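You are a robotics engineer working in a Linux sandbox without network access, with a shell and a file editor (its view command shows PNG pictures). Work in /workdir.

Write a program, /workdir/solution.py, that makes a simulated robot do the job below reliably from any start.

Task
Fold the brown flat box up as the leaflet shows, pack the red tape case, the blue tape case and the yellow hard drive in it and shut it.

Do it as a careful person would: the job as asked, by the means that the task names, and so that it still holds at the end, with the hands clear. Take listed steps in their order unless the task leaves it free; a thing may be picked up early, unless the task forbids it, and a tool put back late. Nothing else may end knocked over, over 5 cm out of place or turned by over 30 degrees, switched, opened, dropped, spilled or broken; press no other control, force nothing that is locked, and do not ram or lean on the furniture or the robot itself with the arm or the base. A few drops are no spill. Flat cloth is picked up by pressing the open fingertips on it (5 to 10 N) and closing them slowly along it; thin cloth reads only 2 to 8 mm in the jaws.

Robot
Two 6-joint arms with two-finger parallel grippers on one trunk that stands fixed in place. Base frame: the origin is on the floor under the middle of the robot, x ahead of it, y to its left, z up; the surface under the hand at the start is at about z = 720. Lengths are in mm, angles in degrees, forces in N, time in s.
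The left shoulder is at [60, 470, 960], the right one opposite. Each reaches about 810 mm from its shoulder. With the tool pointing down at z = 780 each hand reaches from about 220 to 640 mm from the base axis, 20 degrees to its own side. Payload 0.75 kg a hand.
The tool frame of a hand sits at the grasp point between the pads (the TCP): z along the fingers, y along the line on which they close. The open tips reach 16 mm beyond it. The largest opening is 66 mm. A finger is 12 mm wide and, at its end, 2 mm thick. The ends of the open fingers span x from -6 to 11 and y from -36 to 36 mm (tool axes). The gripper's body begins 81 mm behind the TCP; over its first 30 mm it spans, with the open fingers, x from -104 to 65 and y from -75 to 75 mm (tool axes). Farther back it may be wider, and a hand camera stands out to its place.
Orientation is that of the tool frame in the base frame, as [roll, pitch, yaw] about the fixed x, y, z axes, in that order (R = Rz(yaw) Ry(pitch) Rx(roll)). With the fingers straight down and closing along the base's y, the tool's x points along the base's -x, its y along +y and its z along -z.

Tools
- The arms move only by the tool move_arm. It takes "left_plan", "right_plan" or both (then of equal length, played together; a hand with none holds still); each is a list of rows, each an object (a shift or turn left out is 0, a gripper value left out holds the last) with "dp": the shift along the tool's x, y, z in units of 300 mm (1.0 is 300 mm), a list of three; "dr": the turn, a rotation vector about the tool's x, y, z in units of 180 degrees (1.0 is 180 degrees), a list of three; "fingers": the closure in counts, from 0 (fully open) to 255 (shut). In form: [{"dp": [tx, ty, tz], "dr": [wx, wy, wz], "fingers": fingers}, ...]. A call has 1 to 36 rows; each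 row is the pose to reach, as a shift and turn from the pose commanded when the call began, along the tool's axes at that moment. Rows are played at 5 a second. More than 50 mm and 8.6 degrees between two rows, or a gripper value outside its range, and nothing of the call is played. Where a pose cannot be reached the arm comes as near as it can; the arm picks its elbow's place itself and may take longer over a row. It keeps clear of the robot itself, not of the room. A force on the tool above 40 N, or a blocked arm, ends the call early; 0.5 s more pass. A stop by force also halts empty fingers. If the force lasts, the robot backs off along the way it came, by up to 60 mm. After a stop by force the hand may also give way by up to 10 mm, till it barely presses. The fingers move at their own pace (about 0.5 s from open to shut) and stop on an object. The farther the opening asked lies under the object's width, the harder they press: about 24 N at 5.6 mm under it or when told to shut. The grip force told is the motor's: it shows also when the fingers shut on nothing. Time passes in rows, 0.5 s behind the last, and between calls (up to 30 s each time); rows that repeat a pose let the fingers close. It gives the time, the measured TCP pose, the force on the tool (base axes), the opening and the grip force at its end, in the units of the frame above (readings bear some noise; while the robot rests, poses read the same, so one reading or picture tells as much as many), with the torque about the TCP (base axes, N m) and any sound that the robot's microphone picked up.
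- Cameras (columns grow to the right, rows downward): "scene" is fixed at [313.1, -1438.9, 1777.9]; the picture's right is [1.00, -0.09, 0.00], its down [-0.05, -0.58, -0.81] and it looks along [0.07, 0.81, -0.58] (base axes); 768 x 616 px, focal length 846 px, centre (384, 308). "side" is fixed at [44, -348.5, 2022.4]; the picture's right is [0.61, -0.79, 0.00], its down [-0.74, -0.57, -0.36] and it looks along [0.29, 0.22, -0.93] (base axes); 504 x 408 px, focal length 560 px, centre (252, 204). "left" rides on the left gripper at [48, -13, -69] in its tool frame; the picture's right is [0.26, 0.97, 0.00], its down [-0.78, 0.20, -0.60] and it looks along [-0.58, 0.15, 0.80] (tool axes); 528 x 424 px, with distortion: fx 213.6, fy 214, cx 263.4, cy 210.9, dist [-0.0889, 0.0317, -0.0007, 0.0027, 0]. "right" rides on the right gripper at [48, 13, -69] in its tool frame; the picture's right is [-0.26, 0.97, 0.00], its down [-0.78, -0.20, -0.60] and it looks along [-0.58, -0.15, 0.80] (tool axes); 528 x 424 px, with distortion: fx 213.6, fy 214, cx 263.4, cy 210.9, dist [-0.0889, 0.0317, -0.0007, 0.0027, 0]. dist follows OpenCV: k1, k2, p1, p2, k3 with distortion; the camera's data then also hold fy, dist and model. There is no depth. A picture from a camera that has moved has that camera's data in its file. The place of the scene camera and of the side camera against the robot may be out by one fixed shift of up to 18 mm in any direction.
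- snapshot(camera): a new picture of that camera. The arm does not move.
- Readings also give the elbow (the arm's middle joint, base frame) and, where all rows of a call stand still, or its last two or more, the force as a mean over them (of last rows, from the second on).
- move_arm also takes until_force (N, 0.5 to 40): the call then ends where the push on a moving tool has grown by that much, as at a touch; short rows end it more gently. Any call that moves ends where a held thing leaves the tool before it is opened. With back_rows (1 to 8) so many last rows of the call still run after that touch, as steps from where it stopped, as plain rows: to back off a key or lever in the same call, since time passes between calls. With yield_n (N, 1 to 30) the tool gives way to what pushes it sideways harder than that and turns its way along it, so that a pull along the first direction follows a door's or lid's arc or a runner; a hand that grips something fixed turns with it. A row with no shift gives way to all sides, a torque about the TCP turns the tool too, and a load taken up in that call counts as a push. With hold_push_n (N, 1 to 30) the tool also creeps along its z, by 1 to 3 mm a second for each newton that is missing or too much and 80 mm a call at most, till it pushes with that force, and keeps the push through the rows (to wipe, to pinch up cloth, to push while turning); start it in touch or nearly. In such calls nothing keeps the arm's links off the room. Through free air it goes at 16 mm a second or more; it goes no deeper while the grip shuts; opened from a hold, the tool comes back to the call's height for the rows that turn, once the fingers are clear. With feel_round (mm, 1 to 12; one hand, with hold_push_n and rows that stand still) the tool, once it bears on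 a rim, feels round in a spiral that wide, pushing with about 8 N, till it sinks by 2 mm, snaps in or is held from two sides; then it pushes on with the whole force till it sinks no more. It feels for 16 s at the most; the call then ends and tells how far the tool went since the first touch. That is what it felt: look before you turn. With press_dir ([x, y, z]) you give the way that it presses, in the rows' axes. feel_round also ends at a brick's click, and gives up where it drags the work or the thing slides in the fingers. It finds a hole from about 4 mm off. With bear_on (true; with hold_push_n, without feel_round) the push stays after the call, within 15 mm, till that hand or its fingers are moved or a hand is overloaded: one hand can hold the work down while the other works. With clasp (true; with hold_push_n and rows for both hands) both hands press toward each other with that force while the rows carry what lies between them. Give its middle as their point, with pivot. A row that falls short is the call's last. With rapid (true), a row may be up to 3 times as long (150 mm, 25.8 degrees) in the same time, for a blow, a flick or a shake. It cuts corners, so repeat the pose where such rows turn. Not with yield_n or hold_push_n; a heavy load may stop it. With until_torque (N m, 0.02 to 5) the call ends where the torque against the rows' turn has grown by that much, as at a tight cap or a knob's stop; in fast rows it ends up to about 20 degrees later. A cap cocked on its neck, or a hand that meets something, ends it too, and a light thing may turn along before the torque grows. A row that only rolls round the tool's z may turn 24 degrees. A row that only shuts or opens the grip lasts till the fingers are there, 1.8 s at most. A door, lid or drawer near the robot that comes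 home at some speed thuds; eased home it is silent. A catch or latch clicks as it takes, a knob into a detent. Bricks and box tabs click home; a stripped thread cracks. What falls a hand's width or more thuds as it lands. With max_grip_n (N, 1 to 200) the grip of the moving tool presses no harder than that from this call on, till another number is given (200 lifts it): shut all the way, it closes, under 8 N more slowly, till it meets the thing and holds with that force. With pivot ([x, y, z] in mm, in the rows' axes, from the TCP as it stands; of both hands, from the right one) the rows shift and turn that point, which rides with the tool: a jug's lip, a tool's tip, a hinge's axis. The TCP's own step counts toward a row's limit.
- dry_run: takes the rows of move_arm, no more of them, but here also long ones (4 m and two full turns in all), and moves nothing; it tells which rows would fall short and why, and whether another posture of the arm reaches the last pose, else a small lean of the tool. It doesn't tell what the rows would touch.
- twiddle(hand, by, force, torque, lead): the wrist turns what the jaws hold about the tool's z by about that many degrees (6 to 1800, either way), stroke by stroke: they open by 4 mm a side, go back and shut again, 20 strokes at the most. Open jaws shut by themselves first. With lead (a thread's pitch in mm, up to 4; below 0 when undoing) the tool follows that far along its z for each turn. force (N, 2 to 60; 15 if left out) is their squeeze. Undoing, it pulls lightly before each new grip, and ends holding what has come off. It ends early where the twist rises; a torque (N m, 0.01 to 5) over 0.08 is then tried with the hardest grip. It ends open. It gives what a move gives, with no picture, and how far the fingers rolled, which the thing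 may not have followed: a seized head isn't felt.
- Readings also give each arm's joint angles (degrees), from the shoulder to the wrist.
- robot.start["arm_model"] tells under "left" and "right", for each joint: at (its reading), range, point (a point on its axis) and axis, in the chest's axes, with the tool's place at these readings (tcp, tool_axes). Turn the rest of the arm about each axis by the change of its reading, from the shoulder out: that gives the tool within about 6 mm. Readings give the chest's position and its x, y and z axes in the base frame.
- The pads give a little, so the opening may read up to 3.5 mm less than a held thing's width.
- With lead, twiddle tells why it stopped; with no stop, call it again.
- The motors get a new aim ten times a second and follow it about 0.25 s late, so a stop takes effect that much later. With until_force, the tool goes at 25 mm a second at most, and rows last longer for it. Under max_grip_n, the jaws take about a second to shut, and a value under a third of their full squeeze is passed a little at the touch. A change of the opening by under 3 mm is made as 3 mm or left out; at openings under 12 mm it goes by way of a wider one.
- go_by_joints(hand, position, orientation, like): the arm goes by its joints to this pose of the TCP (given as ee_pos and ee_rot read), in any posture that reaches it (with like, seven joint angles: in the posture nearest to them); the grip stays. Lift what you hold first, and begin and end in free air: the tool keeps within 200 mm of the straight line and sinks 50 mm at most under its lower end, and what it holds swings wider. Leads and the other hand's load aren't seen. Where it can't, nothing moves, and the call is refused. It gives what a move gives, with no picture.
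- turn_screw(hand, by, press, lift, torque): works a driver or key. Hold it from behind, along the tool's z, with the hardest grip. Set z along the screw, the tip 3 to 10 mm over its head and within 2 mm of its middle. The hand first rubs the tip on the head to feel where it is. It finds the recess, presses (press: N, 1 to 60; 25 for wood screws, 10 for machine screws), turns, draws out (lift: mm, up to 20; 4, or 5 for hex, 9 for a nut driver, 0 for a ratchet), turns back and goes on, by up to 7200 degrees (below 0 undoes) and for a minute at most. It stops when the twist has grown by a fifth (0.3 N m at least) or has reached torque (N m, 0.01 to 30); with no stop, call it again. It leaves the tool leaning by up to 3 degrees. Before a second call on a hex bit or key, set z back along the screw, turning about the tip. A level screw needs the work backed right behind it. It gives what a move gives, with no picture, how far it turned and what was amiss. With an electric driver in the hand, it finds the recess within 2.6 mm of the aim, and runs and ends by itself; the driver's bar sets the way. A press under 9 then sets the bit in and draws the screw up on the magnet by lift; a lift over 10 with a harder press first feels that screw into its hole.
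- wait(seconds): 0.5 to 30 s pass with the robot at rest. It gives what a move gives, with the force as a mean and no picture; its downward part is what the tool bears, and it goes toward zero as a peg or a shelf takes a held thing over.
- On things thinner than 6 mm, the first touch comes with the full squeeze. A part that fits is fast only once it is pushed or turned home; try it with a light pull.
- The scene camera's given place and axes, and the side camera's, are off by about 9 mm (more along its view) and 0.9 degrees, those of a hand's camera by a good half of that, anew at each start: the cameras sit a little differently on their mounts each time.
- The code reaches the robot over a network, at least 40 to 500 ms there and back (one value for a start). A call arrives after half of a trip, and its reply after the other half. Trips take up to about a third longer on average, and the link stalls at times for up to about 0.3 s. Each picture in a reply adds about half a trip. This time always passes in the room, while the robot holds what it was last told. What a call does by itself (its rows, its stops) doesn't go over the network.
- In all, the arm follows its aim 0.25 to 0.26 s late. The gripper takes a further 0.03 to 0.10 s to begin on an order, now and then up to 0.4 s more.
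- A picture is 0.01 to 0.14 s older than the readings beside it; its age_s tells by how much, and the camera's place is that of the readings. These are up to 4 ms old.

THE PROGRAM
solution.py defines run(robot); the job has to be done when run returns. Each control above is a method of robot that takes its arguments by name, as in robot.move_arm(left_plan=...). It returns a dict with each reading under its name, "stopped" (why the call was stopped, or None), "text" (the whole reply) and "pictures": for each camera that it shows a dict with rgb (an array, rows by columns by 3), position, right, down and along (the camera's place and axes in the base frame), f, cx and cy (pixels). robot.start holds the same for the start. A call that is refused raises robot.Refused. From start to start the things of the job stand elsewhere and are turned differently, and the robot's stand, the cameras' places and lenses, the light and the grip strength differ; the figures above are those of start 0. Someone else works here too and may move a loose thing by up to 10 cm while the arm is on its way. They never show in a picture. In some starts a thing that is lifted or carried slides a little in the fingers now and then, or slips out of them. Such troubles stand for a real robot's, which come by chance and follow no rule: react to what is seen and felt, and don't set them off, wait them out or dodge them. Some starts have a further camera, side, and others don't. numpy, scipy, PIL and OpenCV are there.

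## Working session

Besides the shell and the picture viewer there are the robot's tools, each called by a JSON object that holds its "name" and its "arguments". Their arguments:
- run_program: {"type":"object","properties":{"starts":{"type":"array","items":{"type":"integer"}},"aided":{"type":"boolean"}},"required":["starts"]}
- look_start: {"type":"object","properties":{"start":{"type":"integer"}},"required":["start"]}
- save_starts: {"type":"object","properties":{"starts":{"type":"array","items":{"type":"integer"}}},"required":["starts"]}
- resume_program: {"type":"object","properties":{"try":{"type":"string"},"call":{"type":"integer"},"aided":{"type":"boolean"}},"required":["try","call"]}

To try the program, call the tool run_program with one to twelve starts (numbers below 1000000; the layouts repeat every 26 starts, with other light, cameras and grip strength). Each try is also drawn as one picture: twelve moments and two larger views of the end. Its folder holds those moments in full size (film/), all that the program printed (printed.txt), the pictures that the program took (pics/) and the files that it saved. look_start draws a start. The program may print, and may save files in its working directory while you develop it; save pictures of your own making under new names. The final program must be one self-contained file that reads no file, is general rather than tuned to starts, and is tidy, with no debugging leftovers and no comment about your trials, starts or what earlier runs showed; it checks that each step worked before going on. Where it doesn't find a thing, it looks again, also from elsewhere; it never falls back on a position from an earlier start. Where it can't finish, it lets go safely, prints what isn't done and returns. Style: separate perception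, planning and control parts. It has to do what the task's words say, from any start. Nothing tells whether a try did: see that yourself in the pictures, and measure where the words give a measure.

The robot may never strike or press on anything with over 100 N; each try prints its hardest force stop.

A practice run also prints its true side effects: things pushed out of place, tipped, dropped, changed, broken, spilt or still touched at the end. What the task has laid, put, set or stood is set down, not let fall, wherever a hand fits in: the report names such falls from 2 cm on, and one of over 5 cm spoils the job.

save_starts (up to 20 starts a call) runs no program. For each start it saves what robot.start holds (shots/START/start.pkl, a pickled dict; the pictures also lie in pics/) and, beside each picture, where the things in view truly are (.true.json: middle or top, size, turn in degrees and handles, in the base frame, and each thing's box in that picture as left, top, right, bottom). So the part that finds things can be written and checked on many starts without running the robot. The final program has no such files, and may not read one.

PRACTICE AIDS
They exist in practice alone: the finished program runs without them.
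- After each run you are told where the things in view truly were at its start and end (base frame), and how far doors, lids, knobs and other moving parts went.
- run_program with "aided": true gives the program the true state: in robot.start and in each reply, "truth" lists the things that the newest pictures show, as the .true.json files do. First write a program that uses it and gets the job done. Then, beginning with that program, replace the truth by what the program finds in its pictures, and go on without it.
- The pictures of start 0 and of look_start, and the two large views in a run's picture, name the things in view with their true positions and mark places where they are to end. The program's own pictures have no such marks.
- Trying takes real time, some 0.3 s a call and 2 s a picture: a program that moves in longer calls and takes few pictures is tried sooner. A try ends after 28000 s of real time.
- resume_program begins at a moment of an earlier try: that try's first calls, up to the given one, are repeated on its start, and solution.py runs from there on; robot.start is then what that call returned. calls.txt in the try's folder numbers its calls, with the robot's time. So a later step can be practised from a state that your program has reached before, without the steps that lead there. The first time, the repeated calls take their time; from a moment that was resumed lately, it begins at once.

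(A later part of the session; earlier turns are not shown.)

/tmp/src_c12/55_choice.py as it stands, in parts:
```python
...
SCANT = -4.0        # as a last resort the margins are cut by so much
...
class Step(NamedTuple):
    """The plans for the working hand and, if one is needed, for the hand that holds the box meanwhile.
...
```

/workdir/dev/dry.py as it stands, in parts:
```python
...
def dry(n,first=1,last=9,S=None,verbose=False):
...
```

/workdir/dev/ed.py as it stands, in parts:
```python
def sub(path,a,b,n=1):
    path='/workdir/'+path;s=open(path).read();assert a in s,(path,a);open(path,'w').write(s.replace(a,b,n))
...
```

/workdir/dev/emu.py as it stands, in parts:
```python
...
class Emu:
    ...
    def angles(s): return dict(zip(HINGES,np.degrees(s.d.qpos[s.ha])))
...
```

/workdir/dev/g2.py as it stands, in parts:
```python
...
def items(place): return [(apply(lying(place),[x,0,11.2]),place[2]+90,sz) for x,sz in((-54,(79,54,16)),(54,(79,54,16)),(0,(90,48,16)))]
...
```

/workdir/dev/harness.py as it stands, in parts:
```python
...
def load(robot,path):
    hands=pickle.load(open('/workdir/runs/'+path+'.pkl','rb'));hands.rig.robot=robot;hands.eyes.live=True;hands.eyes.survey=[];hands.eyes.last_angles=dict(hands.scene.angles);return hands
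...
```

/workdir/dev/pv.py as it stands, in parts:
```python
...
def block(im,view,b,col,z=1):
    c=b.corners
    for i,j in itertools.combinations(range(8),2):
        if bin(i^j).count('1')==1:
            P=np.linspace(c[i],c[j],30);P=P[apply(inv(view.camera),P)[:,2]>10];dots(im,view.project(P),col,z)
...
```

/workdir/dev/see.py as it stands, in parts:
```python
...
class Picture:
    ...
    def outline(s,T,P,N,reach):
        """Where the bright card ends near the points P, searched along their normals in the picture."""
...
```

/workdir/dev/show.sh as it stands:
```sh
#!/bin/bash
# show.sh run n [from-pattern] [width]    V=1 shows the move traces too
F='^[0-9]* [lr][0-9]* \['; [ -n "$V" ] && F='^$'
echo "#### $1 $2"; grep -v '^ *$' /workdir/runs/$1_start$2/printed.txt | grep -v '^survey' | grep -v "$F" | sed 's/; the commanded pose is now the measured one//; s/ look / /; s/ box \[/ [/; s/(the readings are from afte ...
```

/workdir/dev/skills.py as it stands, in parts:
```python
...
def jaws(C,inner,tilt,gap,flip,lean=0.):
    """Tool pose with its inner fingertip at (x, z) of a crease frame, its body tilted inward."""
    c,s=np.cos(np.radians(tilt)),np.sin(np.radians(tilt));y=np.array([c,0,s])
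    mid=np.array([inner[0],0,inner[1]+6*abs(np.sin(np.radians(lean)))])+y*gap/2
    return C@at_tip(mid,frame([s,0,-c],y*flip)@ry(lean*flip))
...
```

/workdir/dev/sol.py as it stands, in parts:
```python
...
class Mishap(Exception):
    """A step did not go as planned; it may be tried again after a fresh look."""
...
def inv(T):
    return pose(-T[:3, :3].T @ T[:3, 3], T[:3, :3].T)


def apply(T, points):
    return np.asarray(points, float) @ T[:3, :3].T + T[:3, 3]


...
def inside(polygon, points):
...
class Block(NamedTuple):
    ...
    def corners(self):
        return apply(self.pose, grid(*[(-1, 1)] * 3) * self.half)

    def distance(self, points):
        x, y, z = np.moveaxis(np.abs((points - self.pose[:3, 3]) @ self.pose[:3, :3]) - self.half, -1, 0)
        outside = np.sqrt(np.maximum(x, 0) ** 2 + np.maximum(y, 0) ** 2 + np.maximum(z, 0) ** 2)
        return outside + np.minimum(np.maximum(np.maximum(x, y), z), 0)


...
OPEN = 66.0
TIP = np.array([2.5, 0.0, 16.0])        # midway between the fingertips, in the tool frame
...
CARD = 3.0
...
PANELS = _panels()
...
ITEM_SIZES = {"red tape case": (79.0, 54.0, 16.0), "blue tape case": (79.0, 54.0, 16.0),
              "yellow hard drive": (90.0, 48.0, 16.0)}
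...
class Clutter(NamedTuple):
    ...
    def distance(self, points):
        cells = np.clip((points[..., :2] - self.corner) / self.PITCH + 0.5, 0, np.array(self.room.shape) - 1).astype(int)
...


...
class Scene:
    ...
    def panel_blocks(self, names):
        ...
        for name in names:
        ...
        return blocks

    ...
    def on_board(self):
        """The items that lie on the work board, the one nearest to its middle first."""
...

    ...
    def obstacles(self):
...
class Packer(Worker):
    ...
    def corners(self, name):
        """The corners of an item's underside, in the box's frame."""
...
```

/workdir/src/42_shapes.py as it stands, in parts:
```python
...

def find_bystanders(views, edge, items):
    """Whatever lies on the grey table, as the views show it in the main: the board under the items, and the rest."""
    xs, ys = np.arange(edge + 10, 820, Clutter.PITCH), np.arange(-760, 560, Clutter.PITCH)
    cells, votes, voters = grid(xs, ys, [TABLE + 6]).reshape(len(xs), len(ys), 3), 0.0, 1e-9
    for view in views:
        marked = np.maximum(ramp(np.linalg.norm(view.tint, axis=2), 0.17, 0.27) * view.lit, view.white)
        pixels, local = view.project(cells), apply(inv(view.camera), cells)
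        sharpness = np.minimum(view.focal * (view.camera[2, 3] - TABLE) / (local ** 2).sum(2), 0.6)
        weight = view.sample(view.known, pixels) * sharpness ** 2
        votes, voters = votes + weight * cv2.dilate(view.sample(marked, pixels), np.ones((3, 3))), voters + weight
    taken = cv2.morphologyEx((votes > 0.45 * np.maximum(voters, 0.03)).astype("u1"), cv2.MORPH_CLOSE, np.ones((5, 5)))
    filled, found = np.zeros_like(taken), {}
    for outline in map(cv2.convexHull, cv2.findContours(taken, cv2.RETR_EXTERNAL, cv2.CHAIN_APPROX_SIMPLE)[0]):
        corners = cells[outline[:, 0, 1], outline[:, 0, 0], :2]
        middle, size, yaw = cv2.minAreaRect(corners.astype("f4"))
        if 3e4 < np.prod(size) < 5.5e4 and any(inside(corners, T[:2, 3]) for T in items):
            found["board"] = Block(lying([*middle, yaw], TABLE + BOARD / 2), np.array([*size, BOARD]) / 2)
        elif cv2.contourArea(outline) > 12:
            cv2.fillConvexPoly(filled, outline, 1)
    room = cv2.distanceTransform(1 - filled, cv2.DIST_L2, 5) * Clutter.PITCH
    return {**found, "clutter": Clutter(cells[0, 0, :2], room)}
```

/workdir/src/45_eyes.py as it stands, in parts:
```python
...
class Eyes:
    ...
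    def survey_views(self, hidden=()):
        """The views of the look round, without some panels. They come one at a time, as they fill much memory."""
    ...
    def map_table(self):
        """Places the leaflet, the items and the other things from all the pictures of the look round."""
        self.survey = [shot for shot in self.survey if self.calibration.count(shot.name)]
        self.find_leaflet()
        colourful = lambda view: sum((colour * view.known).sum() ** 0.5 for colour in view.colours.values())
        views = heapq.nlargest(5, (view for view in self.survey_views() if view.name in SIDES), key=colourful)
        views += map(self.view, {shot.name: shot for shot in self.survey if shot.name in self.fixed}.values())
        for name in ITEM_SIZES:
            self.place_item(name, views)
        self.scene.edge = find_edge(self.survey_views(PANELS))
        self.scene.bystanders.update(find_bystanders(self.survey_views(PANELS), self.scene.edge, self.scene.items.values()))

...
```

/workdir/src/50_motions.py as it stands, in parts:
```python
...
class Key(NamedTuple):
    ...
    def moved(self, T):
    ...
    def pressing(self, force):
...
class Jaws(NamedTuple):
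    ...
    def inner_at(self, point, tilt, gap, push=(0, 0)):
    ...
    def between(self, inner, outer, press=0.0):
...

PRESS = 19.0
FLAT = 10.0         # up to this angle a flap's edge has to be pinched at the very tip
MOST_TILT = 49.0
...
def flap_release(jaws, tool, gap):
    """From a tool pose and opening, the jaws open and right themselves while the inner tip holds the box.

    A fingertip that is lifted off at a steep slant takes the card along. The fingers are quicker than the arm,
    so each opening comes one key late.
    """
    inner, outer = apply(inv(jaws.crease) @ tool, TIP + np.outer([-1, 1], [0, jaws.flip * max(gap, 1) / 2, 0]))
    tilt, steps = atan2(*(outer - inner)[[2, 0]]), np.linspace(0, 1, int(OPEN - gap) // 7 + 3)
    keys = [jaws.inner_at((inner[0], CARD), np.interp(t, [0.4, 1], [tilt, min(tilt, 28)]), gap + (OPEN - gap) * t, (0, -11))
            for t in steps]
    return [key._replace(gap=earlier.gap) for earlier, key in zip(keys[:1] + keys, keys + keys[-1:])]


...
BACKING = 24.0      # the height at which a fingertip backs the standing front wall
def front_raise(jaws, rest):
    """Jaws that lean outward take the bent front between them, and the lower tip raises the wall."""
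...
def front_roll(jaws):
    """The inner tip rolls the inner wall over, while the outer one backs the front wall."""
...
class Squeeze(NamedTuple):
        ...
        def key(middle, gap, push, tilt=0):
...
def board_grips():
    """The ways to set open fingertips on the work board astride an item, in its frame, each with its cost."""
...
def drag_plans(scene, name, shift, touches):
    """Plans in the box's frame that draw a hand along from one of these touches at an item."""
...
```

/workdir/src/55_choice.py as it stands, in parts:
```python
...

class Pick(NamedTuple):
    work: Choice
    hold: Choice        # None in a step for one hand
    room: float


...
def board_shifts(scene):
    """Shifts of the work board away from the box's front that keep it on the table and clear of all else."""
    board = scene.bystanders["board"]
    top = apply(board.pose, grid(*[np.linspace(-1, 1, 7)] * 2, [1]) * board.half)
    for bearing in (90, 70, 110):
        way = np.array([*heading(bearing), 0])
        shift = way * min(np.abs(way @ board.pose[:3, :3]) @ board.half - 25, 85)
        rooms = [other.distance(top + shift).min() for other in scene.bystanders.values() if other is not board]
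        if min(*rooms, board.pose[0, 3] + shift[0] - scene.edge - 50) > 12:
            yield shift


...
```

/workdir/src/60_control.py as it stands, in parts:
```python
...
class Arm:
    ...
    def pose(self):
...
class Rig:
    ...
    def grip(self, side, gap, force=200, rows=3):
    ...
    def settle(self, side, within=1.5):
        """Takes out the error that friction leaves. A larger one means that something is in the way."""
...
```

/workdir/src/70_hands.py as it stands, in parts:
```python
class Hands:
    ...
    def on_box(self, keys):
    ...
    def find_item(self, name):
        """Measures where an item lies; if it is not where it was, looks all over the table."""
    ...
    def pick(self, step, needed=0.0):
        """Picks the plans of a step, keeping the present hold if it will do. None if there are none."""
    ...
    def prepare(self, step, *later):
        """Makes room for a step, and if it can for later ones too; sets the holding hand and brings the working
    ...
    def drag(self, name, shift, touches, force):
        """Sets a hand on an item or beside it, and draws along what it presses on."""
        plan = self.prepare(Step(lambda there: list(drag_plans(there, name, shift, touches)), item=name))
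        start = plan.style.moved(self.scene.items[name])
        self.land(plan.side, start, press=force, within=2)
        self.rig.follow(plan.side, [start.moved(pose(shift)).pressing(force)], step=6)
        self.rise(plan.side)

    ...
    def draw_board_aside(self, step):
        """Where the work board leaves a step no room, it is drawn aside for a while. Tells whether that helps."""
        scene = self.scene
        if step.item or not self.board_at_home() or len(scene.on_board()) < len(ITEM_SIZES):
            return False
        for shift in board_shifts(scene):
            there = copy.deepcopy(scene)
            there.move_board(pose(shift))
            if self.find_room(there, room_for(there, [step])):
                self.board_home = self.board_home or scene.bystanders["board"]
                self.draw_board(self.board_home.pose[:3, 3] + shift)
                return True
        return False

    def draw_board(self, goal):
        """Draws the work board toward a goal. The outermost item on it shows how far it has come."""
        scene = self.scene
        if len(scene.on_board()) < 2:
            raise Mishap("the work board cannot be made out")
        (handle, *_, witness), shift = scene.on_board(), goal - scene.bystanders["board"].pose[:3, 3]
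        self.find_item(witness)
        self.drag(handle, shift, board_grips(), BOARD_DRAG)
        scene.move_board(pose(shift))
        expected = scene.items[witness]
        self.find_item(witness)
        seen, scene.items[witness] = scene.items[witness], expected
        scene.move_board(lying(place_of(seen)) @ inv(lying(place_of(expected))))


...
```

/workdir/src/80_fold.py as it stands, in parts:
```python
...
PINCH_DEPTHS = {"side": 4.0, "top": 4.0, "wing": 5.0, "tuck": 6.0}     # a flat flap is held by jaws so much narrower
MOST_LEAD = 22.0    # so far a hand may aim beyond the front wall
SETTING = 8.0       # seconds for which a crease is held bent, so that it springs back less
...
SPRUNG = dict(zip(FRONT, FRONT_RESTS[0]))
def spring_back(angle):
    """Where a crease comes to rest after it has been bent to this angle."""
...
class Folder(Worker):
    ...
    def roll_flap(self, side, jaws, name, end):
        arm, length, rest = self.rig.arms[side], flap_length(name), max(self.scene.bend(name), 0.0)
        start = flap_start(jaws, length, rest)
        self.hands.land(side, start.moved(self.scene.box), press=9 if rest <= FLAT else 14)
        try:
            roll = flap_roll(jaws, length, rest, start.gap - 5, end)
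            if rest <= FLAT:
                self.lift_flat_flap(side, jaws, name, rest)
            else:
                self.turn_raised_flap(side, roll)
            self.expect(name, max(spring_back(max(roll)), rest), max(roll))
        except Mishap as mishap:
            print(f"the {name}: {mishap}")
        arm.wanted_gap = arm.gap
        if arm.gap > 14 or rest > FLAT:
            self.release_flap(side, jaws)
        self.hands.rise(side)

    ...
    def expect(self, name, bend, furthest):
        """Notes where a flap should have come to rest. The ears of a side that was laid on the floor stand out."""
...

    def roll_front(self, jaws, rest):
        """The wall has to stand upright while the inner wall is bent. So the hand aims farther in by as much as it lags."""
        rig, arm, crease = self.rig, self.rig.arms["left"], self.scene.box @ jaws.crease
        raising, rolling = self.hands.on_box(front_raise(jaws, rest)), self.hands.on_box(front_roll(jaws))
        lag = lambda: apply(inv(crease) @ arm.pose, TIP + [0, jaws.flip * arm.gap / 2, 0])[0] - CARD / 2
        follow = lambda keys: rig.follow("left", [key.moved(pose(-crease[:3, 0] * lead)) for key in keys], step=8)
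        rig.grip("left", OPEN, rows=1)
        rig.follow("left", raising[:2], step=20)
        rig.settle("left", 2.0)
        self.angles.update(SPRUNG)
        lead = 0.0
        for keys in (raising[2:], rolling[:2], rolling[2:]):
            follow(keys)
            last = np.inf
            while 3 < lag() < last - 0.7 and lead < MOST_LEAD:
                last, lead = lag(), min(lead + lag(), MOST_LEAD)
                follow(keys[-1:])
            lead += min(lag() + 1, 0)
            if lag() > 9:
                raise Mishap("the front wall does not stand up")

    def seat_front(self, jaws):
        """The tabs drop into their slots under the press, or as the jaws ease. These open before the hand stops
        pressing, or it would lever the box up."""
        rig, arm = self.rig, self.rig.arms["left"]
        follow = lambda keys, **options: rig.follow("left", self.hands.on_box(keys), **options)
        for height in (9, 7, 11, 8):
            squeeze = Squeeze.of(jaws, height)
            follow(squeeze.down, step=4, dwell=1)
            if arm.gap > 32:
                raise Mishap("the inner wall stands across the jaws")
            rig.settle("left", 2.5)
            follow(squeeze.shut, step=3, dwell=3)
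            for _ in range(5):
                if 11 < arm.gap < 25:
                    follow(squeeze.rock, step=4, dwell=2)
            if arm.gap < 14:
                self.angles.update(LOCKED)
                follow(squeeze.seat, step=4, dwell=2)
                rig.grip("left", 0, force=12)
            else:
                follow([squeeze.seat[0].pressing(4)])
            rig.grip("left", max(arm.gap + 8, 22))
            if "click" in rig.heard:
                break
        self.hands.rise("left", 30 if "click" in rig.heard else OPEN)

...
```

```bash
cd /workdir/dev; cat > /tmp/e1.py <<'EOF'
from ed import *
sub('src/80_fold.py','''            self.expect(name, max(spring_back(max(roll)), rest), max(roll))
''','''            self.expect(name, max(spring_back(max(roll)), rest), max(roll))
            self.rig.follow(side, [arm.key.pressing(LIGHT_PRESS)], fingers=False)
''')
sub('src/50_motions.py','PRESS = 19.0\n','PRESS, LIGHT_PRESS = 19.0, 11.0\n')
sub('src/50_motions.py','''    keys = [jaws.inner_at((inner[0], CARD), np.interp(t, [0.4, 1], [tilt, min(tilt, 28)]), gap + (OPEN - gap) * t, (0, -11))
            for t in steps]''','''    keys = [jaws.inner_at((inner[0], CARD), np.interp(t, [0.4, 1], [tilt, min(tilt, 28)]), gap + (OPEN - gap) * t,
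                          (0, -LIGHT_PRESS)) for t in steps]''')
between('src/80_fold.py','    def roll_front(self','    def seat_front','''    def roll_front(self, jaws, rest):
        """The wall has to stand upright while the inner wall is bent. So the hand aims farther in and higher by as much
        as the fingertip that backs it lags."""
        rig, arm, crease = self.rig, self.rig.arms["left"], self.scene.box @ jaws.crease
        raising, rolling = self.hands.on_box(front_raise(jaws, rest)), self.hands.on_box(front_roll(jaws))
        lag = lambda: apply(inv(crease) @ arm.pose, TIP + [0, jaws.flip * arm.gap / 2, 0]) - [CARD / 2, 0, BACKING]
        follow = lambda keys: rig.follow("left", [key.moved(pose(crease[:3, :3] @ lead)) for key in keys], step=8)
        rig.grip("left", OPEN, rows=1)
        rig.follow("left", raising[:2], step=20)
        rig.settle("left", 2.0)
        self.angles.update(SPRUNG)
        lead = np.zeros(3)
        for keys in (raising[2:], rolling[:2], rolling[2:]):
            follow(keys)
            for _ in range(3):
                if lag()[0] > 3:
                    lead = np.clip(lead - lag(), *LEAD_RANGE)
                    follow(keys[-1:])
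            lead[0] -= min(lag()[0] + 1, 0)
            if lag()[0] > 9:
                raise Mishap("the front wall does not stand up")

''')
sub('src/80_fold.py','MOST_LEAD = 22.0    # so far a hand may aim beyond the front wall','LEAD_RANGE = [-20, 0, 0], [0, 0, 10]       # so far a hand may aim beyond its place on the front wall')
sub('src/42_shapes.py','''def find_bystanders(views, edge, items):
    """Whatever lies on the grey table, as the views show it in the main: the board under the items, and the rest."""
    xs, ys = np.arange(edge + 10,''','''def find_bystanders(views, scene):
    """Whatever lies on the grey table, as the views show it in the main: the board under the items, and the rest.

    A streak that runs close along the blank is the blank's own edge.
    """
    xs, ys = np.arange(scene.edge + 10,''')
sub('src/42_shapes.py','''        corners = cells[outline[:, 0, 1], outline[:, 0, 0], :2]
        middle, size, yaw = cv2.minAreaRect(corners.astype("f4"))
        if 3e4 < np.prod(size) < 5.5e4 and any(inside(corners, T[:2, 3]) for T in items):''','''        corners = cells[outline[:, 0, 1], outline[:, 0, 0]]
        middle, size, yaw = cv2.minAreaRect(corners[:, :2].astype("f4"))
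        reach = np.min([block.distance(corners) for block in scene.panel_blocks(PANELS)], 0).max()
        if 3e4 < np.prod(size) < 5.5e4 and any(inside(corners[:, :2], T[:2, 3]) for T in scene.items.values()):''')
sub('src/42_shapes.py','elif cv2.contourArea(outline) > 12:','elif cv2.contourArea(outline) > 12 and reach > 22:')
sub('src/45_eyes.py','find_bystanders(self.survey_views(PANELS), self.scene.edge, self.scene.items.values())','find_bystanders(self.survey_views(PANELS), self.scene)')
sub('src/70_hands.py','''        plan = self.prepare(Step(lambda there: list(drag_plans(there, name, shift, touches)), item=name))
''','''        plan = self.prepare(drag_step(name, shift, touches))
''')
sub('src/70_hands.py','len(scene.on_board()) < len(ITEM_SIZES):','len(scene.on_board()) < 2:')
between('src/70_hands.py','    def draw_board(self, goal):','        self.find_item(witness)','''    def draw_board(self, goal):
        """Draws the work board toward a goal, with the fingers astride one item. Another shows how far it has come."""
        scene, names = self.scene, self.scene.on_board()
        if len(names) < 2:
            raise Mishap("the work board cannot be made out")
        shift = goal - scene.bystanders["board"].pose[:3, 3]
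        handle = max(names, key=lambda name: bool(self.pick(drag_step(name, shift, board_grips()), SCANT)))
        witness = [name for name in names if name != handle][-1]
''')
sub('src/55_choice.py','''class Pick(NamedTuple):''','''def drag_step(name, shift, touches):
    return Step(lambda there: list(drag_plans(there, name, shift, touches)), item=name)


class Pick(NamedTuple):''')
sub('src/55_choice.py','''    for bearing in (90, 70, 110):
''','''    others = [other for name, other in scene.obstacles().items() if name not in ("board", *scene.on_board())]
    for bearing in (90, 70, 110):
''')
sub('src/55_choice.py','''for other in scene.bystanders.values() if other is not board]''','''for other in others]''')
EOF
PYTHONPATH=.:$PYTHONPATH python3 /tmp/e1.py; python3 build.py; cat > dryreal.py <<'EOF'
"""dry run from really surveyed scenes: args RUN_startN ..."""
from dry import *
def one(run):
    H=pickle.load(open(f'/workdir/runs/{run}/s0.pkl','rb'));E=H.eyes;E.__class__=Eyes;S=E.scene;S.items.clear();S.bystanders.clear();E.map_table()
    for n in ITEM_SIZES:
        if n not in S.items: S.items[n]=H.scene.items.get(n)
    return run+' '+dry(0,S=S)
if __name__=='__main__':
    for o in mp.Pool(2).imap(one,sys.argv[1:]): print(o,flush=True)
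EOF
export OMP_NUM_THREADS=1 OPENBLAS_NUM_THREADS=1; time python3 dryreal.py 073_start56 073_start63; V=1 ./show.sh 073 64 '== s3' 110 | grep -v ' [lr][0-9]* \[' | head -14
```

```text
073_start56  0 ok sim 1101 cpu 110 in: r>413,-225,165 r>413,-195,181 r>398,-225,181| wall: BOARD [304. 174.] r>383,-145,141| flaps: r>428,-145,173| ears: r>363,-86,197 r>363,-86,189| box: r>363,-146,189 BOARD [304.  89.]
073_start63  0 ok sim 950 cpu 84 in: r>398,-141,194| wall: r>356,-75,178| flaps: r>386,-60,186
#### 073 64
== s3 at call 487 t 677.3
505 t705   
522 t731 *rw=18   
TEXT 530 (right hand): LEFT
540 t764 *rw=92   
559 t790 *lw=15   
575 t822 *lw=91   
594 t850 *tu=20   
608 t868 *tu=54   
== s4 at call 608 t 867.6
626 t900   
648 t923 *rbe=89   
666 t949   
real	1m57.940s
user	3m24.528s
sys	0m3.472s
```

```bash
cd /workdir; (setsid nohup sh -c 'for i in $(seq 500); do free -m | awk "/Mem/{print \$3}"; sleep 5; done' > /tmp/mem.log 2>&1 &) ; echo ok
```

```text
ok
```

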